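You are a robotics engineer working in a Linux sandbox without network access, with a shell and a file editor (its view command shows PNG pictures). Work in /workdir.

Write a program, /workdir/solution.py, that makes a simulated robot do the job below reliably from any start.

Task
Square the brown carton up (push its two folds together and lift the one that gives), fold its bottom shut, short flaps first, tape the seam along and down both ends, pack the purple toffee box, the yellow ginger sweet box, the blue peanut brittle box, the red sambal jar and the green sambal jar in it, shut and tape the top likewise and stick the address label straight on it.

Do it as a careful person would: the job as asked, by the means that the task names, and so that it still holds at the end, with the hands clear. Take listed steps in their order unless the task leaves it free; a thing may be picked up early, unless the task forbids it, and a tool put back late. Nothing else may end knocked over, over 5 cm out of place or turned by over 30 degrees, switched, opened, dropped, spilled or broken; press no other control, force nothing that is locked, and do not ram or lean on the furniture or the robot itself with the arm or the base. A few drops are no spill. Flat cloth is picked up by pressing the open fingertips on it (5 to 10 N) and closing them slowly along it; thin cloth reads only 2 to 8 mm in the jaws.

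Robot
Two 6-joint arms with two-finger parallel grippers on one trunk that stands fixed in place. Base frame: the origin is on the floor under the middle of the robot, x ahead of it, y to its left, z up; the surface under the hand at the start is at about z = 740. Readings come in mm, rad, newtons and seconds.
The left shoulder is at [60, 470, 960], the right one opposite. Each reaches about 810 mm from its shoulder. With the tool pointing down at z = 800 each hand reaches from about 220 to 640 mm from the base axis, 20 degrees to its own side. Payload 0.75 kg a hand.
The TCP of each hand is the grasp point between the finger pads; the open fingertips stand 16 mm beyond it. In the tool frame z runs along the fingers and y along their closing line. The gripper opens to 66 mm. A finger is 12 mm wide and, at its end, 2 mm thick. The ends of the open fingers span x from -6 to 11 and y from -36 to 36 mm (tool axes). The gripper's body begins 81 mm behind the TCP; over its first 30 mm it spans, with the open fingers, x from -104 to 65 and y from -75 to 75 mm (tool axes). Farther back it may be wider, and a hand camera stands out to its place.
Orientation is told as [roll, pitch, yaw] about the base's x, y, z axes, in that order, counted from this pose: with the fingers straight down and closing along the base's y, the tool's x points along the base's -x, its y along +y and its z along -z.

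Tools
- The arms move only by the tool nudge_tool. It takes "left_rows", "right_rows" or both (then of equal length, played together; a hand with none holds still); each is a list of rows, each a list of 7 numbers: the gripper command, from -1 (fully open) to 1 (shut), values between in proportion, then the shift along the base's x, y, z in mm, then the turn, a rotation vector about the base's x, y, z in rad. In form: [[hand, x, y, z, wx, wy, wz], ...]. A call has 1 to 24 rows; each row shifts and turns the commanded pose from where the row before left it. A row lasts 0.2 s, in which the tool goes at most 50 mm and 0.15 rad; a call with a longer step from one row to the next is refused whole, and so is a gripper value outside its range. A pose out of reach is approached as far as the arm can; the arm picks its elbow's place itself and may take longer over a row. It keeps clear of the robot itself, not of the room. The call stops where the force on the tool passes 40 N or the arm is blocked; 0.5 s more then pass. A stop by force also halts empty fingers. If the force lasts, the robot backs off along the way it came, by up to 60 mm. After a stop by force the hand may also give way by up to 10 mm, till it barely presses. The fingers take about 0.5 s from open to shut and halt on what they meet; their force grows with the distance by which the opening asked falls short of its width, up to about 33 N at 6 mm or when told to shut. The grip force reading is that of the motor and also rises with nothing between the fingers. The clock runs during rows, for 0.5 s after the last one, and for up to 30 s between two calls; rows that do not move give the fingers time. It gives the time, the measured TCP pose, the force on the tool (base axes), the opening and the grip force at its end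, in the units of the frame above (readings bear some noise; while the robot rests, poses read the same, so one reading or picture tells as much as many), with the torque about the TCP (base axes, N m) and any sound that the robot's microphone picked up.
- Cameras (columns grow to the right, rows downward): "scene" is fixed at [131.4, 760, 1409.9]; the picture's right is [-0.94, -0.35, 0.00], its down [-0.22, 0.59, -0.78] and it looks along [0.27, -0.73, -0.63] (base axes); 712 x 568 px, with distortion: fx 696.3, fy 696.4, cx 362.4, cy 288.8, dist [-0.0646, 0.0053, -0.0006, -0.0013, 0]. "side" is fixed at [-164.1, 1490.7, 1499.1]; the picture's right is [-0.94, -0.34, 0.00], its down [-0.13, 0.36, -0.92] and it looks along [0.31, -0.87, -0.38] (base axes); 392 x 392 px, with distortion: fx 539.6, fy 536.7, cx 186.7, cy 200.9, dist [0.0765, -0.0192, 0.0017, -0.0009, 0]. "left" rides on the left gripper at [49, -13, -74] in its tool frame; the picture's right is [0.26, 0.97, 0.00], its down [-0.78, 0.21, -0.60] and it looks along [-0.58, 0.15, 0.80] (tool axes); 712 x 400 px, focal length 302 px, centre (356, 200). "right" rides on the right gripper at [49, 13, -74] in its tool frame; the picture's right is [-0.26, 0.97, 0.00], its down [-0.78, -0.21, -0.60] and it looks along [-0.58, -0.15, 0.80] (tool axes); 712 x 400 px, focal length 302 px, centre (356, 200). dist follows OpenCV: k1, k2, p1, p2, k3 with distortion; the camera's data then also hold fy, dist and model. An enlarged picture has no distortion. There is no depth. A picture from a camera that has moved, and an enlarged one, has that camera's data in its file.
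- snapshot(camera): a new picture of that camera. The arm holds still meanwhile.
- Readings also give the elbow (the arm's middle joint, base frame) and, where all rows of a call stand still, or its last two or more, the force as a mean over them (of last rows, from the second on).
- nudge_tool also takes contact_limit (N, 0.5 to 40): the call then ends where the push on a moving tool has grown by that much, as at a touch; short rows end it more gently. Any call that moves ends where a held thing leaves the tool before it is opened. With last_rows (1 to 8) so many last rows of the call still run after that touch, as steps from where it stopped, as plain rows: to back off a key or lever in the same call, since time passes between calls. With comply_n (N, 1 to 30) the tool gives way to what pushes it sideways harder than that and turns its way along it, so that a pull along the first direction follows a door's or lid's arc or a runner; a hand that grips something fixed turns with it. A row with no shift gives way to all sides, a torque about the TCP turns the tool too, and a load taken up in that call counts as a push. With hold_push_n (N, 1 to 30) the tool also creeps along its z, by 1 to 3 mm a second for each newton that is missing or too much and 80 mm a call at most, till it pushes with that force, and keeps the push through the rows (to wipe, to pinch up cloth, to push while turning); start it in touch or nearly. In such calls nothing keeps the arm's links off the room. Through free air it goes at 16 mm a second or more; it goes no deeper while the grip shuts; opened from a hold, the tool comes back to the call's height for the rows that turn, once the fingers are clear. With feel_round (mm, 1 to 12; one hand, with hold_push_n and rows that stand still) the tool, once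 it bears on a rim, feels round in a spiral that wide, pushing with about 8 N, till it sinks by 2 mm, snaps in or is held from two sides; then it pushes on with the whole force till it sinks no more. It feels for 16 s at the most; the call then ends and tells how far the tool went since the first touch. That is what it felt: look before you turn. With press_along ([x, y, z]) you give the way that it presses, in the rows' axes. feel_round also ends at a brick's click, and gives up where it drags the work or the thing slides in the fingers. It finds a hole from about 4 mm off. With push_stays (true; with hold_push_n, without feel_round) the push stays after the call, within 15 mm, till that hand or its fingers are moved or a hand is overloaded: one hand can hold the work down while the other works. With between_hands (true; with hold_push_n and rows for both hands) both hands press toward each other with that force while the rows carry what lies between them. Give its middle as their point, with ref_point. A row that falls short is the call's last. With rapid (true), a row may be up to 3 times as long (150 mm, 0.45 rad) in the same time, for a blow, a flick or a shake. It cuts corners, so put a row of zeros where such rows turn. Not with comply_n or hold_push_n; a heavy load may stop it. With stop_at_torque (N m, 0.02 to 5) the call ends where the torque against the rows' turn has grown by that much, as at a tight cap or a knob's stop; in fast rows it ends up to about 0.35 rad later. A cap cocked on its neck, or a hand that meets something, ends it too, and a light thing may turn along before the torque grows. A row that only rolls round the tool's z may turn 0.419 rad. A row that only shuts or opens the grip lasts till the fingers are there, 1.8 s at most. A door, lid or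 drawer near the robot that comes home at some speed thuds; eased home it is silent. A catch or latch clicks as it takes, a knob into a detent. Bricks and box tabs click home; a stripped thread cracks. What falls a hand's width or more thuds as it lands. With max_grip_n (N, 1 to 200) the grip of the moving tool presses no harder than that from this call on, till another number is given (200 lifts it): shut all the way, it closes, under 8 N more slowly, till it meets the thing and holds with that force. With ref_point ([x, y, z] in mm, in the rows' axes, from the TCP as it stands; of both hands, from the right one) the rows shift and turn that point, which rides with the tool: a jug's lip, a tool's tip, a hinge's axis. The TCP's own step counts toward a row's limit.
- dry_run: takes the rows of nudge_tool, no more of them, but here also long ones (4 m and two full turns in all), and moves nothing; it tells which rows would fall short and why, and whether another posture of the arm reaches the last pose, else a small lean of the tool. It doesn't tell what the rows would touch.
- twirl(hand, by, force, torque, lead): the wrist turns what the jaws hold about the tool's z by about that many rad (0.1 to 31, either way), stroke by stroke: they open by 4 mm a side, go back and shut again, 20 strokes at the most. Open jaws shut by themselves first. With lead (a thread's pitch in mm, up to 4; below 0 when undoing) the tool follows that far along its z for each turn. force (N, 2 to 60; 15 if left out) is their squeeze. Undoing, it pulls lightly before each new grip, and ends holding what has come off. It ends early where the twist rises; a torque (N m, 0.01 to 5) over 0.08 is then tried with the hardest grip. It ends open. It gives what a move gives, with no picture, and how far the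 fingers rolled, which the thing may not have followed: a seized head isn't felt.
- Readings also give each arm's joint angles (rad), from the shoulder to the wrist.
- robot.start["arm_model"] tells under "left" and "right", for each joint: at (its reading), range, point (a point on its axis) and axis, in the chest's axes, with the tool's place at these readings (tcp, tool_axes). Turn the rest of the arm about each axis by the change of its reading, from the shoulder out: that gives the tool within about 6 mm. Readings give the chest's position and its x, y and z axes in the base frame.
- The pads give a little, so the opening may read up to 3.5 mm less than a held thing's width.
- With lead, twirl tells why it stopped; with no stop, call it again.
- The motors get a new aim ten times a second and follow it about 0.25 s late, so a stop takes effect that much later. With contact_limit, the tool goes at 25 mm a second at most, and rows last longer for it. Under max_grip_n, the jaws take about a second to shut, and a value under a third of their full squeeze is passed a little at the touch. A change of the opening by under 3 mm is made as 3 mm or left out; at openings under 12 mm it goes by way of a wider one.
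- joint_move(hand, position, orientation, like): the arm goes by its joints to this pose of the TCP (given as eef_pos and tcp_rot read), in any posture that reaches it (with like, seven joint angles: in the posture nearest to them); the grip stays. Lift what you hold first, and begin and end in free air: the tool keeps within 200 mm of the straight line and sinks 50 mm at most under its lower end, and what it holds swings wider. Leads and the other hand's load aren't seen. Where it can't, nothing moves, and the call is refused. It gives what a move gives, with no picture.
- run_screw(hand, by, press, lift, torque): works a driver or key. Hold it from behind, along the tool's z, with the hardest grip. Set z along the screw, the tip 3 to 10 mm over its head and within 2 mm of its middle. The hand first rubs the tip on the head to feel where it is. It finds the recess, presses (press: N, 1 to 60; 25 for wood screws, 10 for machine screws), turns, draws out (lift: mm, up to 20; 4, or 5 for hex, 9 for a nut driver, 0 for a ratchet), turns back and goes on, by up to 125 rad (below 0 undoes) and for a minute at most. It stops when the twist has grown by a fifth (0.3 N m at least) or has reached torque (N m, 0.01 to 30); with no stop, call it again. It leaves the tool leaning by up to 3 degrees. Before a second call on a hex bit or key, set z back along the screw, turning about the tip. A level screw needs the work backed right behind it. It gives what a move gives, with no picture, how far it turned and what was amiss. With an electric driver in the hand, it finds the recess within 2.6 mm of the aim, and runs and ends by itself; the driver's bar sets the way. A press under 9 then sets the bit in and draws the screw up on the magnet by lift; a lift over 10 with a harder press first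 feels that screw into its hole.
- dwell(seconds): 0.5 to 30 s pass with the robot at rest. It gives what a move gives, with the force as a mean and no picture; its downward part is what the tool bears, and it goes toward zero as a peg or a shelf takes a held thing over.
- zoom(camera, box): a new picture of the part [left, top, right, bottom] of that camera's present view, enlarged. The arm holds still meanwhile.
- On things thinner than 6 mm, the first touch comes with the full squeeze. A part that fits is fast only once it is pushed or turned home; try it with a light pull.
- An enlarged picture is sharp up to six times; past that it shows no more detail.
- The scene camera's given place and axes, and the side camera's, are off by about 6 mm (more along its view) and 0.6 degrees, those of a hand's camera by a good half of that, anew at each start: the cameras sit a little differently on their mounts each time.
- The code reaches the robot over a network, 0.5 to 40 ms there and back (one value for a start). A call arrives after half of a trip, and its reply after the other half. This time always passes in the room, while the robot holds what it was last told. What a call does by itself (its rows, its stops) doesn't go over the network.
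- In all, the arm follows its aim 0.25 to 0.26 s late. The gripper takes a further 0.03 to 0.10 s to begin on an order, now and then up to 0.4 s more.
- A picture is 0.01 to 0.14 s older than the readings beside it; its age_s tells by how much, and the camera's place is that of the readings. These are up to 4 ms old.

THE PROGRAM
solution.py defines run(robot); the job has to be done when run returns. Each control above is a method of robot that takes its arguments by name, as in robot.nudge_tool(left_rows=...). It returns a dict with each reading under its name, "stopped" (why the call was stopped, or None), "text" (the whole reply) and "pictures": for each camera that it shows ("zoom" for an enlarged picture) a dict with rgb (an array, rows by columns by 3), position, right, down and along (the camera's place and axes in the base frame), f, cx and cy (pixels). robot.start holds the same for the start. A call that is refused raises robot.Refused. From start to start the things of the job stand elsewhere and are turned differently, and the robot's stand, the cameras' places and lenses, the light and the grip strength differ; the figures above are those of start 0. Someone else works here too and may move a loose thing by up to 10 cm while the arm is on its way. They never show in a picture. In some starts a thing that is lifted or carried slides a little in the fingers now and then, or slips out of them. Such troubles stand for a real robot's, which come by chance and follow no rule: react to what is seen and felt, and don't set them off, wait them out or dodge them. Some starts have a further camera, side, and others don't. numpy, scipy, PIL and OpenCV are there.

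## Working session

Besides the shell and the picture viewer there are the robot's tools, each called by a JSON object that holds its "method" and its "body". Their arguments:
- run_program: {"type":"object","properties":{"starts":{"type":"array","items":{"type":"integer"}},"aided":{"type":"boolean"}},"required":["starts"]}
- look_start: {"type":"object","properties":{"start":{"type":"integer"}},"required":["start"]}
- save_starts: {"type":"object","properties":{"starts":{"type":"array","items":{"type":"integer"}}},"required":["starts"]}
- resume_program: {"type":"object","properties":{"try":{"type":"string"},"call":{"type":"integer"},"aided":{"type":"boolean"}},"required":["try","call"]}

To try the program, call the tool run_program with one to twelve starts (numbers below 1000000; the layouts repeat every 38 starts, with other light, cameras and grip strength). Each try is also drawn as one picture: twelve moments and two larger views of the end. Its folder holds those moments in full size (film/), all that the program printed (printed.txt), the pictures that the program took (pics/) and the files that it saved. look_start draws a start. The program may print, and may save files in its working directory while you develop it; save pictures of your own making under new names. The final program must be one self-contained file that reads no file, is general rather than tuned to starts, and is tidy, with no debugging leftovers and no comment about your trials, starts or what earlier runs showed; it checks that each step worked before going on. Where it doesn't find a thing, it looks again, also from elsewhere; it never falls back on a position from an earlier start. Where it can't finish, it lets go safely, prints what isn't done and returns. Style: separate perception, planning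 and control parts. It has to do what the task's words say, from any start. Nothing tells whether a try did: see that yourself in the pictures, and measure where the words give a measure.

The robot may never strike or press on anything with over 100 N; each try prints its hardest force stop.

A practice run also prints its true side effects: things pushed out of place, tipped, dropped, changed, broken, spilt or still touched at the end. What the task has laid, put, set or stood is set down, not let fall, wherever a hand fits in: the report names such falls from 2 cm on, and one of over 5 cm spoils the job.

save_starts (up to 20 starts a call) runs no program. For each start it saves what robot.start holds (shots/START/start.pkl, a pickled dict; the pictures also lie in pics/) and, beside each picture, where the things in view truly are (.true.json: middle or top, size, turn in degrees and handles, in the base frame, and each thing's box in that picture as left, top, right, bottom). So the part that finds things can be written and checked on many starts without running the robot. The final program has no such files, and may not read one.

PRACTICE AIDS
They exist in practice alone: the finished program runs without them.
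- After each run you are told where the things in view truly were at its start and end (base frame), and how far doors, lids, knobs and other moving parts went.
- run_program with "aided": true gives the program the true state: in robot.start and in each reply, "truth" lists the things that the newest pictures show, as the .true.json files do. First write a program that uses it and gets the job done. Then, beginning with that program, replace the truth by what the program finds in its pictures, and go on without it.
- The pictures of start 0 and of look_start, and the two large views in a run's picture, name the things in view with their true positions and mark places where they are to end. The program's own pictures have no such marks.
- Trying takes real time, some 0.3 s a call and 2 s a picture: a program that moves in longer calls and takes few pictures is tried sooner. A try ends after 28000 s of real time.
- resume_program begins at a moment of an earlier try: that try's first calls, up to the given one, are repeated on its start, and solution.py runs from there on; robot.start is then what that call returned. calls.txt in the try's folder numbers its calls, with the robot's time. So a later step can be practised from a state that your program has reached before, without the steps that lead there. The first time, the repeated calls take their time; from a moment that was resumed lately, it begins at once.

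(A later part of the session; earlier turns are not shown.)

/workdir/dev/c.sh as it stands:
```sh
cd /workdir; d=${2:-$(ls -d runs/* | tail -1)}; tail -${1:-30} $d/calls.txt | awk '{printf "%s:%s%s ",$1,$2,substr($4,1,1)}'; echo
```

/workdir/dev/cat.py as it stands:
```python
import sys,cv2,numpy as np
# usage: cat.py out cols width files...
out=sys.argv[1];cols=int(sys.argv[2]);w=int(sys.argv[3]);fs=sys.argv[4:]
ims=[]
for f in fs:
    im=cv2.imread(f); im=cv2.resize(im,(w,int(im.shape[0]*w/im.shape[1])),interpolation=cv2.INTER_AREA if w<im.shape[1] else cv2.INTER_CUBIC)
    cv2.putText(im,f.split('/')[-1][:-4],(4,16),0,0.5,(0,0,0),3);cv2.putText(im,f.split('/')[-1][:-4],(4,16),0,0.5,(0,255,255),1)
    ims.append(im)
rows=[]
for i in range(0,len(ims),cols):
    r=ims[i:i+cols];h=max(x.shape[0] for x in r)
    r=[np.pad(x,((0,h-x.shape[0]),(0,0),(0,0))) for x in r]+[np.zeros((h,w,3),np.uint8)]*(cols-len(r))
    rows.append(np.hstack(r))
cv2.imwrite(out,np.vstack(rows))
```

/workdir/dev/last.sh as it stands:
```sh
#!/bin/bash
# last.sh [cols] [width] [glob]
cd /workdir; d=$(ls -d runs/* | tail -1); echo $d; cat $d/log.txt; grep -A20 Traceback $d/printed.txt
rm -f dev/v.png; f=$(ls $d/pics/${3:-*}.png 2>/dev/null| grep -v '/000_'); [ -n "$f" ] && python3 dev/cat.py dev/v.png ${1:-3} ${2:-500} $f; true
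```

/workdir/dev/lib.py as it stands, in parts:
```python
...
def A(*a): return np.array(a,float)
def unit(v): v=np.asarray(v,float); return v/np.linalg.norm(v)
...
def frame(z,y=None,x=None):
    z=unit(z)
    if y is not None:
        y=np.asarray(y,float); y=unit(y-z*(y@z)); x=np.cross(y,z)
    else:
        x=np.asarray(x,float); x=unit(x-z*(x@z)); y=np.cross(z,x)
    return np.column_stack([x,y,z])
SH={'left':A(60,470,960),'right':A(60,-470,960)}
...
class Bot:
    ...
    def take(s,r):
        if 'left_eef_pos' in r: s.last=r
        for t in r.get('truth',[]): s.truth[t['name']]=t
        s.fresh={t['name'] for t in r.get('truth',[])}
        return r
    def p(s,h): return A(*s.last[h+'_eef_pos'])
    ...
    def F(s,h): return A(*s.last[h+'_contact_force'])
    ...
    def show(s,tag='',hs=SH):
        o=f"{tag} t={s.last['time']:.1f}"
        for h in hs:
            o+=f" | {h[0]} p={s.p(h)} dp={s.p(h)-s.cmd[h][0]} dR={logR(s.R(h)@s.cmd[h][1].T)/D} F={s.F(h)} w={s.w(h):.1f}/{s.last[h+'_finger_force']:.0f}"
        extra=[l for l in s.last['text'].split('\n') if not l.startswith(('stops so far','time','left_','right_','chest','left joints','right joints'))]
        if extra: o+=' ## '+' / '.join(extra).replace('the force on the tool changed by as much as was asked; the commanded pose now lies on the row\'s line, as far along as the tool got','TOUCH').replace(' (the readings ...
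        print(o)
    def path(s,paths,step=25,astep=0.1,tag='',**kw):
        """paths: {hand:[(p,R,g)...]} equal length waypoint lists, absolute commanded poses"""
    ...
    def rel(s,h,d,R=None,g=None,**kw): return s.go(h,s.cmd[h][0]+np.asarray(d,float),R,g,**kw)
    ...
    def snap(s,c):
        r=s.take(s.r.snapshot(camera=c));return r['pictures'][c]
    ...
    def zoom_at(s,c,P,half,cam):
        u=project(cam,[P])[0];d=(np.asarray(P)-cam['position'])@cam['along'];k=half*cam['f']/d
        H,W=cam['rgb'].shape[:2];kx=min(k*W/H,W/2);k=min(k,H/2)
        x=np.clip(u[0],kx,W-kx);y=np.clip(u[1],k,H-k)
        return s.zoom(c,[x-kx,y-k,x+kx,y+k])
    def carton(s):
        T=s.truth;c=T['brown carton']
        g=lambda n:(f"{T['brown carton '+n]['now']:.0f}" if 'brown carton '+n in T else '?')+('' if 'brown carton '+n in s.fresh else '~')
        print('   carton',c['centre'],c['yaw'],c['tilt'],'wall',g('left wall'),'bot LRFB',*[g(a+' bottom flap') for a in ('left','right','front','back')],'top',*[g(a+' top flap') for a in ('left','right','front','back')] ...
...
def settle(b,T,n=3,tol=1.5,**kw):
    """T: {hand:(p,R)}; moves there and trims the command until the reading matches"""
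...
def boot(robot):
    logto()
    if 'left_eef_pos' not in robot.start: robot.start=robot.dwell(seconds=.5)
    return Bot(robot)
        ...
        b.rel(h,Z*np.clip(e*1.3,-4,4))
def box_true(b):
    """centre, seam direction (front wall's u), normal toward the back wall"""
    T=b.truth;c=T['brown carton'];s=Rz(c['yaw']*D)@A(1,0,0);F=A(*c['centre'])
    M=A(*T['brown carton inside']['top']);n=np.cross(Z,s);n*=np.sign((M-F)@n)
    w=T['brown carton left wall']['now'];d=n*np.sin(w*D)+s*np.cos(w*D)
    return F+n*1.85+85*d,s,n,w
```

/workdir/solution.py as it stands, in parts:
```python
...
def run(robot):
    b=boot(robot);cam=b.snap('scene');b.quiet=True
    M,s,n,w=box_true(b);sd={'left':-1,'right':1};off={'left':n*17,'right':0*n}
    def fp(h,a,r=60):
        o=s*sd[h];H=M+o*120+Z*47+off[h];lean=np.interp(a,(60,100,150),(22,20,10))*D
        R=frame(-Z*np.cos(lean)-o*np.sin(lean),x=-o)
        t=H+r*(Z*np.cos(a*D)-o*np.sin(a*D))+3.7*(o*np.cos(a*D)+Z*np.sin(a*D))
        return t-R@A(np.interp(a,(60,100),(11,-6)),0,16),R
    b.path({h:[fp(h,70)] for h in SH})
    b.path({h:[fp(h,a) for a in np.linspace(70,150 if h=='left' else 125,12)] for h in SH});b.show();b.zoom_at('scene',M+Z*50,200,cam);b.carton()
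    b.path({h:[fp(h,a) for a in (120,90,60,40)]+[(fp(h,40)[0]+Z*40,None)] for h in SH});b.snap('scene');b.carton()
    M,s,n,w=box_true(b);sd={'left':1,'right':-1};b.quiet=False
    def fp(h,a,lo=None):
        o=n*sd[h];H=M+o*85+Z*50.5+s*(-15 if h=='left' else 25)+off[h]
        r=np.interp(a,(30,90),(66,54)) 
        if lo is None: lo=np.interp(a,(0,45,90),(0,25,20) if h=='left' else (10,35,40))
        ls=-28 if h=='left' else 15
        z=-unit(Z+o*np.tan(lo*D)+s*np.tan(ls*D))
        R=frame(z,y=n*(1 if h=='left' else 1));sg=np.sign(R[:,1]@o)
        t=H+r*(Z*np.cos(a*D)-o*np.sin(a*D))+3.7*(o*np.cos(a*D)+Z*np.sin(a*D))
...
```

{"method": "resume_program", "body": {"try": "038_start3", "call": 103, "aided": true}}

```text
start 3: the program ran to its end; ended at 204 s after 21 calls; force stops 0; side effects: paket back bottom is still touched; paket front bottom is still touched; picture: runs/039_start3/film.png
truly, at the start (base frame, mm): brown carton middle [414.0, -7.0, 742.0], turned -85.0 degrees; purple toffee box middle [335.0, 192.0, 756.0], turned -92.0 degrees; brown carton inside top [370.0, -11.0, 828.0], turned -85.0 degrees; yellow ginger sweet box middle [447.0, 317.0, 755.0], turned -151.0 degrees; blue peanut brittle box middle [524.0, 213.0, 757.0], turned 12.0 degrees; red sambal jar middle [260.0, 163.0, 770.0], turned -19.0 degrees; green sambal jar middle [258.0, 315.0, 770.0], turned 127.0 degrees; address label middle [623.0, -304.0, 815.0], turned -113.0 degrees; brown carton front bottom flap middle [321.0, -16.0, 742.0], turned to 0.0 degrees (shut 90.0, open 0.0); brown carton left bottom flap middle [321.0, 20.0, 749.0], turned to 0.0 degrees (shut 90.0, open 0.0); brown carton back bottom flap middle [337.0, -185.0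, 752.0], turned to 0.0 degrees (shut 90.0, open 0.0); brown carton left wall middle [411.0, 28.0, 749.0], turned to 2.0 degrees (shut 90.0, open 0.0); brown carton back wall middle [430.0, -176.0, 752.0], turned to 178.0 degrees (shut 90.0, open 0.0); brown carton right bottom flap middle [344.0, -219.0, 745.0], turned to -0.0 degrees (shut 90.0, open 0.0); brown carton right wall middle [433.0, -211.0, 745.0], turned to 2.0 degrees (shut 90.0, open 0.0); brown carton front top flap middle [507.0, 2.0, 742.0], turned to 0.0 degrees (shut 90.0, open 0.0)
truly, at the end (base frame, mm): brown carton middle [353.0, -87.0, 876.0], turned -45.0 degrees; purple toffee box middle [324.0, 254.0, 756.0], turned -82.0 degrees; brown carton inside top [414.0, -26.0, 921.0], turned -45.0 degrees; yellow ginger sweet box middle [447.0, 317.0, 755.0], turned -151.0 degrees; blue peanut brittle box middle [529.0, 245.0, 757.0], turned 3.0 degrees; red sambal jar middle [236.0, 169.0, 770.0], turned -17.0 degrees; green sambal jar middle [258.0, 315.0, 770.0], turned 127.0 degrees; address label middle [623.0, -304.0, 815.0], turned -113.0 degrees; brown carton front bottom flap middle [353.0, -87.0, 970.0], turned to 0.1 degrees (shut 90.0, open 0.0); brown carton back bottom flap middle [479.0, 30.0, 970.0], turned to 1.9 degrees (shut 90.0, open 0.0); brown carton back wall middle [480.0, 31.0, 876.0], turned to 92.3 degrees (shut 90.0, open 0.0); brown carton left bottom flap middle [357.0, 29.0, 940.0], turned to 66.7 degrees (shut 90.0, open 0.0); brown carton right bottom flap middle [473.0, -83.0, 922.0], turned to 92.1 degrees (shut 90.0, open 0.0); brown carton left wall middle [330.0, 58.0, 876.0], turned to 87.7 degrees (shut 90.0, open 0.0); brown carton right wall middle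 [502.0, -114.0, 876.0], turned to 87.7 degrees (shut 90.0, open 0.0); brown carton back top flap middle [477.0, 28.0, 783.0], turned to 5.7 degrees (shut 90.0, open 0.0)
truly, parts that move: brown carton front bottom flap turns from 90 (shut) to 0 (open) degrees: 0 at the start, -1.2 to 5.3 on the way, 0.1 at the end; brown carton left bottom flap turns from 90 (shut) to 0 (open) degrees: 0 at the start, 0 to 129.7 on the way, 66.7 at the end; brown carton back bottom flap turns from 90 (shut) to 0 (open) degrees: 0 at the start, -1.5 to 7.1 on the way, 1.9 at the end; brown carton left wall turns from 90 (shut) to 0 (open) degrees: 2 at the start, 2 to 89.6 on the way, 87.7 at the end; brown carton back wall turns from 90 (shut) to 0 (open) degrees: 178 at the start, 90.4 to 178 on the way, 92.3 at the end; brown carton right bottom flap turns from 90 (shut) to 0 (open) degrees: -0 at the start, -0 to 151.2 on the way, 92.1 at the end; brown carton right wall turns from 90 (shut) to 0 (open) degrees: 2 at the start, 2 to 89.6 on the way, 87.7 at the end; brown carton front top flap turns from 90 (shut) to 0 (open) degrees: 0 at the start, -5.9 to 0 on the way, -5.8 at the end
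```

```bash
cd /workdir; bash dev/last.sh 3 360 '*zoom' | cut -c1-240 ; bash dev/c.sh 14
```

```text
runs/039_start3
 t=184.7 | l p=[316.    2.4 907.1] dp=[ 0.3 -2.6 17.4] dR=[-2.2 -1.4  0.5] F=[ 2.3 -3.2  2.9] w=0.0/20 | r p=[ 412.8 -111.2  922.5] dp=[ 2.5  2.4 13.9] dR=[ 1.7 -1.   0.8] F=[0.4 2.4 1.3] w=0.0/21
   carton [305.0, -117.0, 876.0] -47.0 90 wall 88 bot LRFB 130 113 -1 -1 top 1 0~ ?~ ?~
   carton [305.0, -117.0, 876.0] -47.0 90 wall 88 bot LRFB 67 94 -1 -1 top 1 0~ ?~ ?~
 t=188.1 | r p=[ 420.2 -152.6 1068.4] dp=[6.1 4.4 5.1] dR=[ 1.  -0.8  0.2] F=[4.1 2.8 2.2] w=32.0/0 | l p=[ 303.2   19.2 1041.1] dp=[-0.5  0.6 -5.6] dR=[0.6 0.3 0.5] F=[ 0.1  0.5 -2.1] w=66.0/0
 t=195.2 | l p=[ 415.7   14.8 1057.3] dp=[-5.4 -1.   4.7] dR=[ 3.  2. -0.] F=[-2.6  3.3 -2.3] w=66.0/0 | r p=[ 331.6 -144.2 1064.6] dp=[6.2 1.8 9.8] dR=[ 0.5 -1.1  0.3] F=[1.9 2.6 1. ] w=32.0/0
 t=196.1 | l p=[ 416.5   13.6 1007.9] dp=[-4.6 -2.2  0.3] dR=[3.2 2.3 0. ] F=[ 2.2 -3.5  1.5] w=66.0/0 | r p=[ 330.4 -145.4 1023.4] dp=[ 5.   0.6 13.6] dR=[ 0.4 -1.4 -0.1] F=[ 1.2  1.3 -0.1] w=32.0/0
 t=196.9 | l p=[ 421.1   15.5 1002.6] dp=[-4.1 -2.2 -4.7] dR=[3.5 2.8 0.4] F=[ 2.4 -4.6  1. ] w=66.0/0 | r p=[ 325.8 -146.7 1010.9] dp=[ 4.9 -0.2 13.3] dR=[ 0.8 -1.6 -0.1] F=[ 1.2  0.5 -0.7] w=32.0/0
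 t=198.2 | l p=[ 409.4    7.7 1014.7] dp=[18.3 15.9  5.5] dR=[4.  0.8 2.8] F=[4.4 5.1 1.8] w=66.0/0 | r p=[ 354.8 -126.2 1020.9] dp=[ 3.3 -3.8 11.8] dR=[-0.2 -0.9 -0.1] F=[-2.7 -4.7  3.9] w=33.0/3
   carton [320.0, -106.0, 876.0] -49.0 90 wall 90 bot LRFB 67 92 5 7 top 1~ 0~ -1 1~
 t=199.4 | l p=[ 429.7   21.4 1009.8] dp=[54.2 41.1 17.4] dR=[ 3.8 -1.8  5.9] F=[ 8.  14.2 11.1] w=66.0/0 | r p=[ 370.4 -117.5 1019.9] dp=[ 5.7 -6.8 25.3] dR=[ 0.7 -2.2 -0.5] F=[ -9.  -15.5  14.8] w=33.3/3
   carton [336.0, -93.0, 875.0] -49.0 90 wall 90 bot LRFB 67 92 5 7 top 1~ 0~ -1~ 16
 t=200.7 | l p=[439.6  24.3 995.3] dp=[70.9 51.1 32.2] dR=[ 2.  -1.8  7. ] F=[-0.4  0.4  0.1] w=66.0/0 | r p=[ 366.5 -110.   988.3] dp=[-5.7 -6.3 17.4] dR=[-1.1  0.   0.8] F=[-0.4 -0.6 -1.6] w=32.3/0 ## stopped in row 3 (left hand): the arm
   carton [346.0, -93.0, 877.0] -45.0 90 wall 88 bot LRFB 67 92 2 3 top 1~ 0~ -1 16~
 t=202.5 | l p=[448.9  28.7 983.6] dp=[77.4 53.2 53.3] dR=[-1.2 -5.1  7.5] F=[ 0.8  2.5 -0.4] w=66.0/0 | r p=[ 374.8 -105.7  988.9] dp=[ 2.7 -1.8 46.9] dR=[ 1.3 -1.3  0.3] F=[-2.9 -3.7  4.9] w=33.3/6 ## stopped in row 7 (left hand): the arm
   carton [354.0, -86.0, 876.0] -45.0 90 wall 88 bot LRFB 67 92 0 3 top 1~ 0~ -6 16~
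 t=204.4 | l p=[451.4  23.3 961.2] dp=[81.6 55.4 39.1] dR=[-9.4  2.5  1.7] F=[ 2.4 -1.3 -2.2] w=66.0/0 ## stopped in row 7 (left hand): the arm was blocked; the commanded pose is now the measured one
   carton [353.0, -87.0, 876.0] -45.0 90 wall 88 bot LRFB 67 92 0 2 top 1~ 0~ -6~ 6
111:193.7n 112:195.2n 113:196.1n 114:196.9n 115:198.2n 116:198.3z 117:199.4n 118:199.4z 119:200.7n 120:200.7z 121:202.5n 122:202.5z 123:204.4n 124:204.4z 
```

View /workdir/dev/v.png

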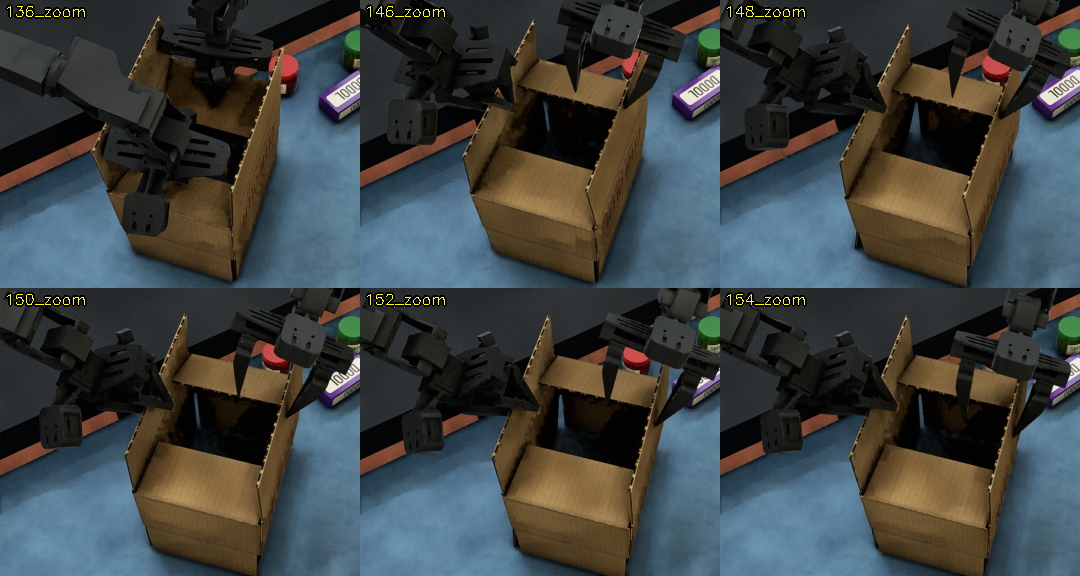

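```bash
cd /workdir; python3 - <<'E'
s=open('solution.py').read()
a=s.index("    b.path({h:[fp(h,a) for a in np.linspace(70,150");e=s.index("    M,s,n,w=box_true(b);sd={'left':1")
s=s[:a]+'''    for top,T in ((150,6),(150,14),(150,30),(150,30),(175,15)):
        b.path({h:[fp(h,a) for a in np.linspace(70,top if h=='left' else 125,8)] for h in SH});b.snap('scene');print(T,end='');b.carton()
        b.take(robot.dwell(seconds=T))
        b.path({h:[fp(h,a) for a in (120,90,60,40)] for h in SH});b.snap('scene');b.carton()
        if b.truth['brown carton left bottom flap']['now']>86: break
    b.path({h:[(fp(h,40)[0]+Z*40,None)] for h in SH})
'''+s[e:]
s=s.replace("b.zoom_at('scene',M+Z*50,200,cam);b.carton()\n    b.path({'left':[fp('left',115","b.zoom_at('scene',M+Z*50,200,cam);b.carton()\n        if b.last['stopped']: return\n    b.path({'left':[fp('left',115")
open('solution.py','w').write(s)
E
```

```text
(no output)
```

{"method": "resume_program", "body": {"try": "038_start3", "call": 103, "aided": true}}

```text
start 3: the program crashed; ended at 181 s after 1 calls; force stops 0; side effects: paket left bottom is still touched; picture: runs/040_start3/film.png
truly, at the start (base frame, mm): brown carton middle [414.0, -7.0, 742.0], turned -85.0 degrees; purple toffee box middle [335.0, 192.0, 756.0], turned -92.0 degrees; brown carton inside top [370.0, -11.0, 828.0], turned -85.0 degrees; yellow ginger sweet box middle [447.0, 317.0, 755.0], turned -151.0 degrees; blue peanut brittle box middle [524.0, 213.0, 757.0], turned 12.0 degrees; red sambal jar middle [260.0, 163.0, 770.0], turned -19.0 degrees; green sambal jar middle [258.0, 315.0, 770.0], turned 127.0 degrees; address label middle [623.0, -304.0, 815.0], turned -113.0 degrees; brown carton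 front bottom flap middle [321.0, -16.0, 742.0], turned to 0.0 degrees (shut 90.0, open 0.0); brown carton left bottom flap middle [321.0, 20.0, 749.0], turned to 0.0 degrees (shut 90.0, open 0.0); brown carton back bottom flap middle [337.0, -185.0, 752.0], turned to 0.0 degrees (shut 90.0, open 0.0); brown carton left wall middle [411.0, 28.0, 749.0], turned to 2.0 degrees (shut 90.0, open 0.0); brown carton back wall middle [430.0, -176.0, 752.0], turned to 178.0 degrees (shut 90.0, open 0.0); brown carton right bottom flap middle [344.0, -219.0, 745.0], turned to -0.0 degrees (shut 90.0, open 0.0); brown carton right wall middle [433.0, -211.0, 745.0], turned to 2.0 degrees (shut 90.0, open 0.0); brown carton front top flap middle [507.0, 2.0, 742.0], turned to 0.0 degrees (shut 90.0, open 0.0)
truly, at the end (base frame, mm): brown carton middle [299.0, -125.0, 876.0], turned -45.0 degrees; purple toffee box middle [324.0, 254.0, 756.0], turned -82.0 degrees; yellow ginger sweet box middle [447.0, 317.0, 755.0], turned -151.0 degrees; blue peanut brittle box middle [529.0, 245.0, 757.0], turned 3.0 degrees; red sambal jar middle [236.0, 169.0, 770.0], turned -17.0 degrees; green sambal jar middle [258.0, 315.0, 770.0], turned 127.0 degrees; address label middle [623.0, -304.0, 815.0], turned -113.0 degrees; brown carton left bottom flap middle [303.0, -9.0, 939.0], turned to 68.4 degrees (shut 90.0, open 0.0); brown carton right bottom flap middle [421.0, -121.0, 910.0], turned to 108.2 degrees (shut 90.0, open 0.0); brown carton right wall middle [449.0, -151.0, 876.0], turned to 87.6 degrees (shut 90.0, open 0.0); brown carton left wall middle [276.0, 20.0, 876.0], turned to 87.6 degrees (shut 90.0, open 0.0); brown carton front bottom flap middle [298.0, -125.0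, 970.0], turned to -1.2 degrees (shut 90.0, open 0.0); brown carton back wall middle [426.0, -6.0, 876.0], turned to 92.4 degrees (shut 90.0, open 0.0); brown carton back bottom flap middle [426.0, -5.0, 970.0], turned to -1.5 degrees (shut 90.0, open 0.0); brown carton right top flap middle [449.0, -151.0, 787.0], turned to 0.0 degrees (shut 90.0, open 0.0); brown carton back top flap middle [425.0, -6.0, 783.0], turned to 1.0 degrees (shut 90.0, open 0.0)
truly, parts that move: brown carton front bottom flap turns from 90 (shut) to 0 (open) degrees: 0 at the start, -1.2 to 0 on the way, -1.2 at the end; brown carton left bottom flap turns from 90 (shut) to 0 (open) degrees: 0 at the start, 0 to 68.5 on the way, 68.4 at the end; brown carton back bottom flap turns from 90 (shut) to 0 (open) degrees: 0 at the start, -1.5 to 0 on the way, -1.5 at the end; brown carton left wall turns from 90 (shut) to 0 (open) degrees: 2 at the start, 2 to 87.6 on the way, 87.6 at the end; brown carton back wall turns from 90 (shut) to 0 (open) degrees: 178 at the start, 92.4 to 178 on the way, 92.4 at the end; brown carton right bottom flap turns from 90 (shut) to 0 (open) degrees: -0 at the start, -0 to 108.2 on the way, 108.2 at the end; brown carton right wall turns from 90 (shut) to 0 (open) degrees: 2 at the start, 2 to 87.6 on the way, 87.6 at the end; brown carton front top flap turns from 90 (shut) to 0 (open) degrees: 0 at the start, 0 to 0 on the way, 0 at the end
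Traceback (most recent call last):
  File "solution.py", line 5, in run
    M,s,n,w=box_true(b);sd={'left':-1,'right':1};off={'left':n*17,'right':0*n}
            ~~~~~~~~^^^
  File "/workdir/dev/lib.py", line 244, in box_true
    M=A(*T['brown carton inside']['top']);n=np.cross(Z,s);n*=np.sign((M-F)@n)
         ~^^^^^^^^^^^^^^^^^^^^^^^
KeyError: 'brown carton inside'
```

```bash
cd /workdir; bash dev/last.sh 3 360 '*zoom' | cut -c1-200 ; bash dev/c.sh 16
```

```text
runs/040_start3
Traceback (most recent call last):
  File "solution.py", line 5, in run
    M,s,n,w=box_true(b);sd={'left':-1,'right':1};off={'left':n*17,'right':0*n}
            ~~~~~~~~^^^
  File "/workdir/dev/lib.py", line 244, in box_true
    M=A(*T['brown carton inside']['top']);n=np.cross(Z,s);n*=np.sign((M-F)@n)
         ~^^^^^^^^^^^^^^^^^^^^^^^
KeyError: 'brown carton inside'
89:146.0n 90:146.0s 91:146.0s 92:147.8n 93:147.8z 94:149.1n 95:149.1z 96:150.3n 97:150.3z 98:151.2n 99:151.2z 100:152.2n 101:152.2z 102:177.7d 103:180.8n 104:180.8s 
```

View /workdir/dev/v.png

```text
The path /workdir/dev/v.png does not exist. Please provide a valid path.
```

```bash
cd /workdir; python3 - <<'E'
s=open('dev/lib.py').read()
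s=s.replace("def box_true(b):","def box_true(b,up=False):").replace("M=A(*T['brown carton inside']['top']);n=np.cross(Z,s);n*=np.sign((M-F)@n)","n=np.cross(Z,s)*(-1 if up else 1)").replace("w=T['brown carton left wall']['now'];","w=T.get('brown carton left wall',T.get('brown carton right wall',{'now':90}))['now'];")
open('dev/lib.py','w').write(s)
E
```

```text
(no output)
```

{"method": "resume_program", "body": {"try": "038_start3", "call": 103, "aided": true}}

```text
start 3: the program ran to its end; ended at 318 s after 43 calls; force stops 0; side effects: paket back bottom is still touched; paket front bottom is still touched; picture: runs/041_start3/film.png
truly, at the start (base frame, mm): brown carton middle [414.0, -7.0, 742.0], turned -85.0 degrees; purple toffee box middle [335.0, 192.0, 756.0], turned -92.0 degrees; brown carton inside top [370.0, -11.0, 828.0], turned -85.0 degrees; yellow ginger sweet box middle [447.0, 317.0, 755.0], turned -151.0 degrees; blue peanut brittle box middle [524.0, 213.0, 757.0], turned 12.0 degrees; red sambal jar middle [260.0, 163.0, 770.0], turned -19.0 degrees; green sambal jar middle [258.0, 315.0, 770.0], turned 127.0 degrees; address label middle [623.0, -304.0, 815.0], turned -113.0 degrees; brown carton front bottom flap middle [321.0, -16.0, 742.0], turned to 0.0 degrees (shut 90.0, open 0.0); brown carton left bottom flap middle [321.0, 20.0, 749.0], turned to 0.0 degrees (shut 90.0, open 0.0); brown carton back bottom flap middle [337.0, -185.0, 752.0], turned to 0.0 degrees (shut 90.0, open 0.0); brown carton left wall middle [411.0, 28.0, 749.0], turned to 2.0 degrees (shut 90.0, open 0.0); brown carton back wall middle [430.0, -176.0, 752.0], turned to 178.0 degrees (shut 90.0, open 0.0); brown carton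 right bottom flap middle [344.0, -219.0, 745.0], turned to -0.0 degrees (shut 90.0, open 0.0); brown carton right wall middle [433.0, -211.0, 745.0], turned to 2.0 degrees (shut 90.0, open 0.0); brown carton front top flap middle [507.0, 2.0, 742.0], turned to 0.0 degrees (shut 90.0, open 0.0)
truly, at the end (base frame, mm): brown carton middle [277.0, -122.0, 876.0], turned -46.0 degrees; purple toffee box middle [324.0, 254.0, 756.0], turned -82.0 degrees; brown carton inside top [339.0, -61.0, 921.0], turned -46.0 degrees; yellow ginger sweet box middle [447.0, 317.0, 755.0], turned -151.0 degrees; blue peanut brittle box middle [529.0, 245.0, 757.0], turned 3.0 degrees; red sambal jar middle [236.0, 169.0, 770.0], turned -17.0 degrees; green sambal jar middle [258.0, 315.0, 770.0], turned 127.0 degrees; address label middle [623.0, -304.0, 815.0], turned -113.0 degrees; brown carton back bottom flap middle [396.0, -13.0, 968.0], turned to 16.2 degrees (shut 90.0, open 0.0); brown carton front bottom flap middle [308.0, -92.0, 931.0], turned to 84.2 degrees (shut 90.0, open 0.0); brown carton right bottom flap middle [396.0, -119.0, 921.0], turned to 92.2 degrees (shut 90.0, open 0.0); brown carton back wall middle [405.0, -4.0, 876.0], turned to 91.6 degrees (shut 90.0, open 0.0); brown carton left bottom flap middle [285.0, -7.0, 923.0], turned to 89.6 degrees (shut 90.0, open 0.0); brown carton right wall middle [426.0, -151.0, 876.0], turned to 88.4 degrees (shut 90.0, open 0.0); brown carton left wall middle [256.0, 25.0, 876.0], turned to 88.4 degrees (shut 90.0, open 0.0); brown carton back top flap middle [408.0, -2.0, 783.0], turned to -4.9 degrees (shut 90.0, open 0.0)
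truly, parts that move: brown carton front bottom flap turns from 90 (shut) to 0 (open) degrees: 0 at the start, -1.2 to 84.2 on the way, 84.2 at the end; brown carton left bottom flap turns from 90 (shut) to 0 (open) degrees: 0 at the start, 0 to 145.2 on the way, 89.6 at the end; brown carton back bottom flap turns from 90 (shut) to 0 (open) degrees: 0 at the start, -1.5 to 21.3 on the way, 16.2 at the end; brown carton left wall turns from 90 (shut) to 0 (open) degrees: 2 at the start, 2 to 88.7 on the way, 88.4 at the end; brown carton back wall turns from 90 (shut) to 0 (open) degrees: 178 at the start, 91.3 to 178 on the way, 91.6 at the end; brown carton right bottom flap turns from 90 (shut) to 0 (open) degrees: -0 at the start, -0 to 121.7 on the way, 92.2 at the end; brown carton right wall turns from 90 (shut) to 0 (open) degrees: 2 at the start, 2 to 88.7 on the way, 88.4 at the end; brown carton front top flap turns from 90 (shut) to 0 (open) degrees: 0 at the start, -0.4 to 8.6 on the way, 8.6 at the end
```

```bash
cd /workdir; bash dev/last.sh 3 360 '*zoom' | cut -c1-200 ; bash dev/c.sh 16
```

```text
runs/041_start3
6   carton [304.0, -119.0, 876.0] -47.0 90 wall 88 bot LRFB 130 114 -1 -1 top 1 0 ?~ 1~
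   carton [303.0, -119.0, 876.0] -47.0 90 wall 88 bot LRFB 78 92 -1 -1 top 1~ 0 ?~ 1~
14   carton [302.0, -118.0, 876.0] -47.0 90 wall 88 bot LRFB 128 116 -1 -1 top 1 0~ ?~ 1~
   carton [300.0, -118.0, 876.0] -48.0 90 wall 88 bot LRFB 80 92 -1 -1 top 1 0~ ?~ 1~
30   carton [298.0, -116.0, 876.0] -48.0 90 wall 88 bot LRFB 129 113 -1 -1 top 1 0 ?~ 1~
   carton [297.0, -116.0, 876.0] -48.0 90 wall 88 bot LRFB 80 92 -1 -1 top 1~ 0 ?~ 1~
30   carton [295.0, -112.0, 876.0] -48.0 90 wall 88 bot LRFB 126 115 -1 -1 top 1 0~ ?~ 1~
   carton [294.0, -113.0, 876.0] -49.0 90 wall 88 bot LRFB 80 92 -1 -1 top 1~ 0 ?~ 1~
15   carton [286.0, -104.0, 876.0] -48.0 90 wall 88 bot LRFB 145 119 -1 -1 top 1 0~ ?~ 1~
   carton [286.0, -106.0, 876.0] -49.0 90 wall 89 bot LRFB 88 92 -1 -1 top 1~ 0 ?~ 1~
 t=303.1 | r p=[ 419.9 -152.4 1068.2] dp=[6.3 3.7 5. ] dR=[ 0.9 -0.9  0.3] F=[4.8 2.  0.5] w=32.0/0 | l p=[ 304.7   18.3 1040.9] dp=[ 0.2  0.1 -5.6] dR=[0.8 0.3 0.7] F=[-0.5 -1.6 -1.6] w=66.0/0
 t=310.1 | l p=[ 402.    24.3 1057.4] dp=[-3.4  0.2  4.8] dR=[ 3.3  1.7 -0.1] F=[-2.4  3.2 -1.6] w=66.0/0 | r p=[ 310.5 -134.2 1064. ] dp=[5.9 0.4 9.2] dR=[ 0.4 -1.2  0.1] F=[2.5 1.6 1. ] w=32.0/0
 t=311.0 | l p=[ 402.9   21.9 1014.1] dp=[-2.5 -2.2  6.5] dR=[ 2.8  1.6 -0. ] F=[-0.1 -1.5  1.4] w=66.0/0 | r p=[ 309.6 -135.8 1023.1] dp=[ 5.  -1.2 13.3] dR=[ 0.5 -1.5 -0.4] F=[1.9 1.3 1.2] w=32.0/0
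 t=311.7 | l p=[406.6  23.9 998.1] dp=[-1.1 -2.2 -3.6] dR=[3.4 2.3 0.4] F=[ 3.2 -4.2  0.7] w=66.0/0 | r p=[ 305.2 -136.1 1014.4] dp=[ 5.2 -2.5 16.5] dR=[ 1. -2. -0.] F=[0.8 0.7 0.9] w=32.0/0
 t=312.9 | l p=[ 384.3    9.9 1014.8] dp=[9.7 8.7 5.6] dR=[3.6 1.2 1.6] F=[ 1.   4.2 -0.7] w=66.0/0 | r p=[ 334.7 -114.4 1019.4] dp=[ 3.3 -2.4 10.3] dR=[-0.1 -0.9  0.3] F=[-1.  -1.9  2.7] w=32.7/2
   carton [295.0, -101.0, 876.0] -47.0 90 wall 88 bot LRFB 88 92 12 8 top 1~ 0~ -0 1~
 t=314.1 | l p=[ 378.     1.1 1009.4] dp=[19.4 10.8 17. ] dR=[ 2.3 -0.2  2.3] F=[3.6 2.9 5.7] w=66.0/0 | r p=[ 351.1 -104.4 1009.6] dp=[ 6.  -3.7 15. ] dR=[ 0.2 -1.7 -0.5] F=[-0.3 -3.1  4.8] w=32.0/0
   carton [295.0, -102.0, 876.0] -48.0 90 wall 88 bot LRFB 89 92 35 21 top 1~ 0~ 1 1~
 t=315.2 | l p=[380.2  -1.5 987.3] dp=[28.6 15.1 24.2] dR=[ 1.5 -0.4  2.7] F=[5.1 5.9 8.5] w=66.0/1 | r p=[359.7 -98.4 991.5] dp=[ 6.9 -4.4 20.6] dR=[ 0.8 -2.5 -0.6] F=[-1.  -3.3  5.2] w=32.0/0
   carton [290.0, -107.0, 876.0] -48.0 90 wall 88 bot LRFB 89 92 57 21 top 1~ 0~ 1~ -4
 t=316.6 | l p=[378.2  -5.3 969.2] dp=[23.8  9.1 38.9] dR=[ 0.  -0.5  3.1] F=[ 0.1  7.  22.6] w=66.0/1 | r p=[360.1 -98.4 963.9] dp=[ 7.5 -4.2 21.9] dR=[ 1.1 -2.6 -0.6] F=[-0.6 -3.   4.4] w=31.7/0
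   carton [281.0, -116.0, 876.0] -46.0 90 wall 88 bot LRFB 90 92 82 15 top 1~ 0~ 9 -4~
 t=318.1 | l p=[374.4 -11.9 950.5] dp=[22.  10.  28.4] dR=[ 0.8 -0.6  1.9] F=[ 4.8  1.9 12.1] w=66.0/0
   carton [277.0, -122.0, 876.0] -46.0 90 wall 88 bot LRFB 90 92 84 16 top 1~ 0~ 9~ -5
131:302.2n 132:303.1n 133:308.5n 134:310.1n 135:311.0n 136:311.7n 137:312.9n 138:312.9z 139:314.1n 140:314.1z 141:315.2n 142:315.2z 143:316.6n 144:316.6z 145:318.1n 146:318.2z 
```

View /workdir/dev/v.png

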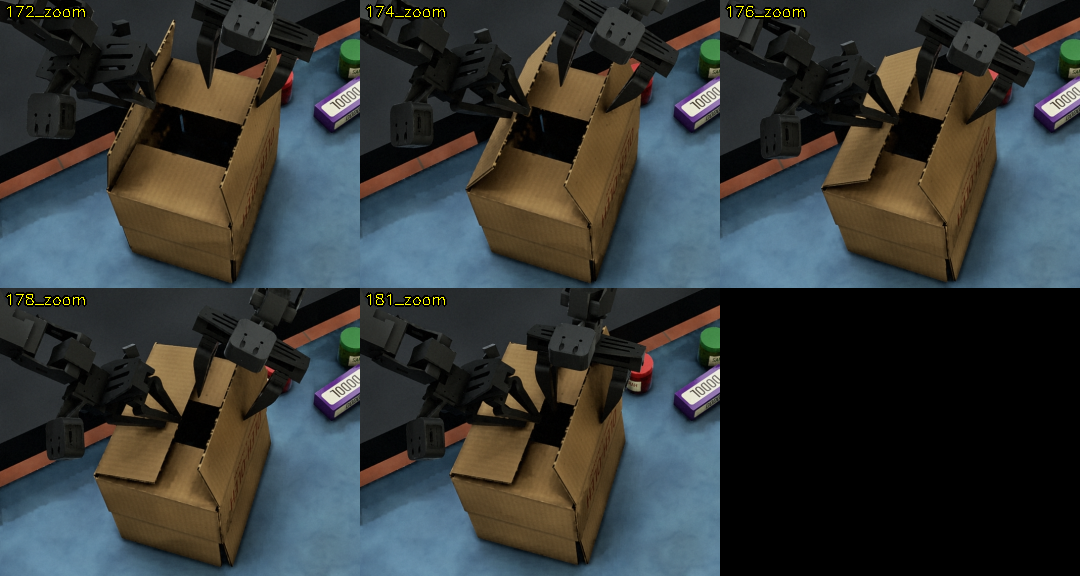

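```bash
cd /workdir; cat >> dev/lib.py <<'E'
def track(b,P,gain=.8,fmax=16,every=1,bias=None,**kw):
    """P {hand:[(p,R)..]}: follows the poses with the readings"""
    bias={h:np.zeros(3) for h in P} if bias is None else bias;n=len(next(iter(P.values())))
    for i in range(0,n,every):
        r=b.path({h:[(p+bias[h],R) for p,R in P[h][i:i+every]] for h in P},**kw)
        if r['stopped']: return None
        for h in P:
            e=(P[h][min(i+every,n)-1][0]-b.p(h))*gain;F=b.F(h);f=np.linalg.norm(F)
            if f>fmax:
                d=F/f;e-=d*min(0,e@d);e+=d*(f-fmax)*.5
            bias[h]=bias[h]+e
    return bias
E
cat > solution.py <<'E'
import sys;sys.path.insert(0,'/workdir/dev')
from lib import *
def run(robot):
    b=boot(robot);cam=b.snap('scene');off={'left':A(12,12,0),'right':A(0,0,-6)}
    M,s,n,w=box_true(b);sd={'left':1,'right':-1}
    def fp(h,a,lo=None):
        o=n*sd[h];H=M+o*85+Z*50.5+s*(-15 if h=='left' else 25)+off[h]
        r=np.interp(a,(40,90),(66,54)) 
        if lo is None: lo=np.interp(a,(0,45,90),(0,20,15) if h=='left' else (10,35,40))
        ls=-28 if h=='left' else 15
        z=-unit(Z+o*np.tan(lo*D)+s*np.tan(ls*D))
        R=frame(z,y=n*(1 if h=='left' else 1));sg=np.sign(R[:,1]@o)
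        t=H+r*(Z*np.cos(a*D)-o*np.sin(a*D))+3.7*(o*np.cos(a*D)+Z*np.sin(a*D))
        return t-R@A(2,(33 if h=='left' else 16)*sg,16),R
    b.g={'left':-1,'right':0.03};b.quiet=True;bias=None
    for As in ((0,8,16,24),(32,41,50),(60,70),(80,88,92)):
        bias=track(b,{h:[fp(h,a if h=='left' else min(a*1.15,93)) for a in As] for h in SH},bias=bias);b.show()
        b.zoom_at('scene',M+Z*50,200,cam);b.carton()
    track(b,{'left':[fp('left',92,l) for l in (8,0,-2)]},bias=bias);b.show();b.zoom_at('scene',M+Z*50,200,cam);b.carton()
    b.rel('right',Z*70-n*60);b.show();b.zoom_at('scene',M+Z*50,200,cam);b.carton()
E
```

```text
(no output)
```

{"method": "resume_program", "body": {"try": "041_start3", "call": 136, "aided": true}}

```text
start 3: the program ran to its end; ended at 325 s after 23 calls; force stops 0; side effects: paket back bottom is still touched; paket front bottom is still touched; picture: runs/042_start3/film.png
truly, at the start (base frame, mm): brown carton middle [414.0, -7.0, 742.0], turned -85.0 degrees; purple toffee box middle [335.0, 192.0, 756.0], turned -92.0 degrees; brown carton inside top [370.0, -11.0, 828.0], turned -85.0 degrees; yellow ginger sweet box middle [447.0, 317.0, 755.0], turned -151.0 degrees; blue peanut brittle box middle [524.0, 213.0, 757.0], turned 12.0 degrees; red sambal jar middle [260.0, 163.0, 770.0], turned -19.0 degrees; green sambal jar middle [258.0, 315.0, 770.0], turned 127.0 degrees; address label middle [623.0, -304.0, 815.0], turned -113.0 degrees; brown carton front bottom flap middle [321.0, -16.0, 742.0], turned to 0.0 degrees (shut 90.0, open 0.0); brown carton left bottom flap middle [321.0, 20.0, 749.0], turned to 0.0 degrees (shut 90.0, open 0.0); brown carton back bottom flap middle [337.0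, -185.0, 752.0], turned to 0.0 degrees (shut 90.0, open 0.0); brown carton left wall middle [411.0, 28.0, 749.0], turned to 2.0 degrees (shut 90.0, open 0.0); brown carton back wall middle [430.0, -176.0, 752.0], turned to 178.0 degrees (shut 90.0, open 0.0); brown carton right bottom flap middle [344.0, -219.0, 745.0], turned to -0.0 degrees (shut 90.0, open 0.0); brown carton right wall middle [433.0, -211.0, 745.0], turned to 2.0 degrees (shut 90.0, open 0.0); brown carton front top flap middle [507.0, 2.0, 742.0], turned to 0.0 degrees (shut 90.0, open 0.0)
truly, at the end (base frame, mm): brown carton middle [280.0, -113.0, 877.0], turned -47.0 degrees; purple toffee box middle [324.0, 254.0, 756.0], turned -82.0 degrees; brown carton inside top [343.0, -53.0, 922.0], turned -47.0 degrees; yellow ginger sweet box middle [447.0, 317.0, 755.0], turned -151.0 degrees; blue peanut brittle box middle [529.0, 245.0, 757.0], turned 3.0 degrees; red sambal jar middle [236.0, 169.0, 770.0], turned -17.0 degrees; green sambal jar middle [258.0, 315.0, 770.0], turned 127.0 degrees; address label middle [623.0, -304.0, 815.0], turned -113.0 degrees; brown carton back bottom flap middle [373.0, -20.0, 933.0], turned to 83.5 degrees (shut 90.0, open 0.0); brown carton left bottom flap middle [289.0, 6.0, 924.0], turned to 89.5 degrees (shut 90.0, open 0.0); brown carton front bottom flap middle [288.0, -105.0, 969.0], turned to 14.1 degrees (shut 90.0, open 0.0); brown carton right bottom flap middle [396.0, -109.0, 922.0], turned to 92.1 degrees (shut 90.0, open 0.0); brown carton left wall middle [259.0, 37.0, 876.0], turned to 90.9 degrees (shut 90.0, open 0.0); brown carton back wall middle [405.0, 9.0, 877.0], turned to 89.1 degrees (shut 90.0, open 0.0); brown carton right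 wall middle [426.0, -140.0, 878.0], turned to 90.9 degrees (shut 90.0, open 0.0); brown carton front top flap middle [283.0, -111.0, 783.0], turned to 3.8 degrees (shut 90.0, open 0.0)
truly, parts that move: brown carton front bottom flap turns from 90 (shut) to 0 (open) degrees: 0 at the start, -1.2 to 34.2 on the way, 14.1 at the end; brown carton left bottom flap turns from 90 (shut) to 0 (open) degrees: 0 at the start, 0 to 145.2 on the way, 89.5 at the end; brown carton back bottom flap turns from 90 (shut) to 0 (open) degrees: 0 at the start, -1.5 to 90.3 on the way, 83.5 at the end; brown carton left wall turns from 90 (shut) to 0 (open) degrees: 2 at the start, 2 to 90.9 on the way, 90.9 at the end; brown carton back wall turns from 90 (shut) to 0 (open) degrees: 178 at the start, 89.1 to 178 on the way, 89.1 at the end; brown carton right bottom flap turns from 90 (shut) to 0 (open) degrees: -0 at the start, -0 to 121.7 on the way, 92.1 at the end; brown carton right wall turns from 90 (shut) to 0 (open) degrees: 2 at the start, 2 to 90.9 on the way, 90.9 at the end; brown carton front top flap turns from 90 (shut) to 0 (open) degrees: 0 at the start, -14.6 to 3.8 on the way, 3.8 at the end
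```

```bash
cd /workdir; bash dev/last.sh 3 360 '*zoom' | cut -c1-200 ; bash dev/c.sh 8
```

```text
runs/042_start3
 t=314.9 | l p=[ 383.6    6.1 1009.3] dp=[21.1 15.   1.4] dR=[ 0.8 -0.9  3. ] F=[5.6 3.  1. ] w=66.0/0 | r p=[ 336.1 -109.5 1000.9] dp=[-3.1 -1.6 -7.1] dR=[-1.4  1.   0.6] F=[-2.6 -4.4  4.2] w=33.3/3
   carton [299.0, -97.0, 876.0] -47.0 90 wall 88 bot LRFB 88 92 15 16 top ?~ ?~ -0 1~
 t=317.1 | l p=[360.2 -11.4 997.6] dp=[32.9 19.6  7.5] dR=[ 0.1 -1.5  4.1] F=[7.9 5.5 4.4] w=65.7/0 | r p=[355.5 -95.6 995.3] dp=[ 5.  -3.1 17.1] dR=[ 1.  -1.4 -0.1] F=[ -5.6 -11.7  19.3] w=34.6/7
   carton [309.0, -87.0, 876.0] -46.0 90 wall 88 bot LRFB 89 92 32 53 top ?~ ?~ -10 1~
 t=318.8 | l p=[361.3 -15.8 995.6] dp=[49.3 25.1 42.1] dR=[-3.5 -2.9  5.6] F=[ 4.6 16.5 19.4] w=65.0/0 | r p=[355.3 -99.3 996.5] dp=[15.1  5.4 39.9] dR=[ 3.5 -4.7 -0.4] F=[-0.6 -6.4 30.1] w=34.6/7
   carton [313.0, -83.0, 874.0] -46.0 89 wall 88 bot LRFB 89 92 26 56 top ?~ ?~ -14 1~
 t=321.2 | l p=[353.3  -8.  968.6] dp=[40.1 11.8 41.3] dR=[-4.6 -3.   5.1] F=[11.8  1.8 14.9] w=64.0/0 | r p=[ 349.1 -104.6  997.6] dp=[ 7.5  7.1 32.3] dR=[ 3.5 -4.  -0. ] F=[-2.6 -5.9 25.5] w=35.6/8
   carton [306.0, -89.0, 876.0] -46.0 90 wall 90 bot LRFB 89 92 26 73 top 1 ?~ -11~ 1~
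 t=323.9 | l p=[354.7  -8.6 950.9] dp=[39.3 24.5 24.9] dR=[-1.5 -2.2  3.5] F=[ 4.6 14.8 10.4] w=63.7/0 | r p=[ 345.5 -105.5  995. ] dp=[ 3.9  6.2 29.7] dR=[ 3.  -3.2  0.1] F=[ -6.3 -10.   21.9] w=35.6
   carton [310.0, -87.0, 874.0] -42.0 89 wall 88 bot LRFB 90 92 16 84 top 1 ?~ -11~ 1~
 t=325.2 | l p=[324.7 -30.4 953.1] dp=[ 9.3  2.7 27.1] dR=[-3.  -1.5  1.1] F=[ 1.6 -0.3  9.5] w=66.0/0 | r p=[ 296.6 -148.3 1030.6] dp=[ 0.2  2.7 -4.7] dR=[-0.5  0.2  0. ] F=[ 2.7  1.4 -0.1] w=32.3/0
   carton [280.0, -113.0, 877.0] -47.0 90 wall 91 bot LRFB 90 92 14 84 top 1~ ?~ 4 1~
152:321.2n 153:321.2z 154:322.1n 155:323.1n 156:323.9n 157:323.9z 158:325.2n 159:325.2z 
```

View /workdir/dev/v.png

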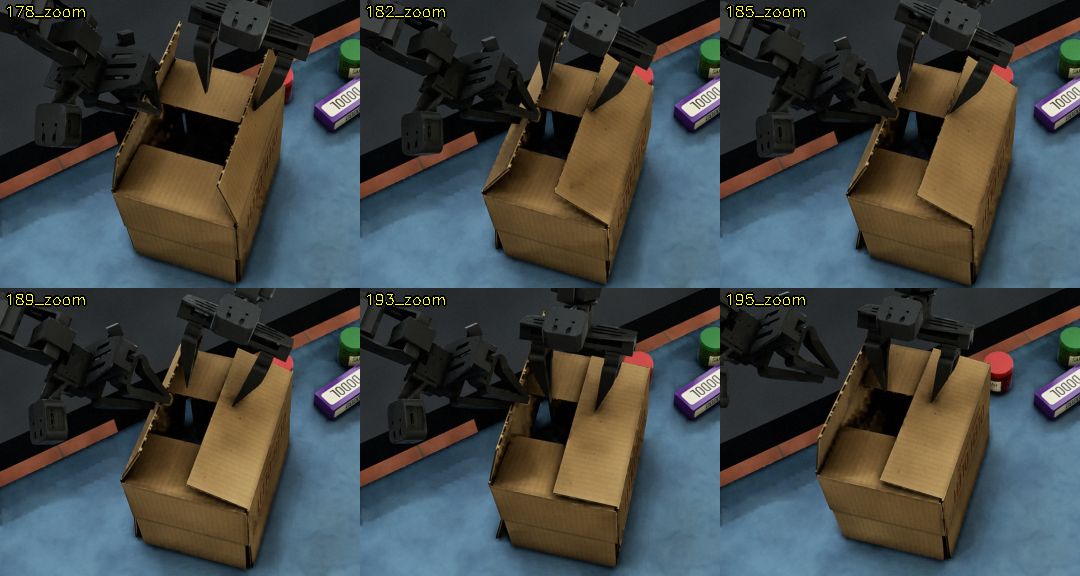

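```bash
cd /workdir; cat > solution.py <<'E'
import sys;sys.path.insert(0,'/workdir/dev')
from lib import *
def run(robot):
    b=boot(robot);cam=b.snap('scene');off={'left':A(12,12,0),'right':A(0,0,-6)}
    M,s,n,w=box_true(b);sd={'left':1,'right':-1}
    def fp(h,a):
        o=n*sd[h];H=M+o*85+Z*50.5+s*(-10 if h=='left' else 10)+off[h]
        r=66;lo=np.interp(a,(0,40,90),(0,12,30));ls=-25 if h=='left' else 20
        z=-unit(Z+o*np.tan(lo*D)+s*np.tan(ls*D))
        R=frame(z,y=n);sg=np.sign(R[:,1]@o)
        t=H+r*(Z*np.cos(a*D)-o*np.sin(a*D))+3.7*(o*np.cos(a*D)+Z*np.sin(a*D))
        return t-R@A(2,18*sg,16),R
    b.g={h:-.09 for h in SH};b.quiet=True;bias=None
    b.path({h:[fp(h,-8)] for h in SH})
    for As in ((0,8,16,24),(32,41,50),(60,70),(80,88,92)):
        bias=track(b,{h:[fp(h,a) for a in As] for h in SH},bias=bias);b.show()
        b.zoom_at('scene',M+Z*50,200,cam);b.carton()
    b.take(robot.dwell(seconds=8))
    b.path({h:[fp(h,70),fp(h,50),(fp(h,50)[0]+Z*45+n*sd[h]*10,None)] for h in SH})
    b.rel('right',Z*20-n*150,step=45);b.zoom_at('scene',M+Z*50,200,cam);b.carton()
    M,s,n,w=box_true(b);h='left';R=frame(-unit(Z-s*.6),y=n);T=M-s*70+Z*54+off[h]-R@A(2,0,16)
    b.g[h]=-1;settle(b,{h:(T+Z*60,R)},n=1);b.snap(h)
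    track(b,{h:[(T+Z*z,R) for z in (40,25,12,4,0,-3)]},fmax=18);b.show();b.zoom_at('scene',M+Z*50,200,cam);b.carton()
E
```

```text
(no output)
```

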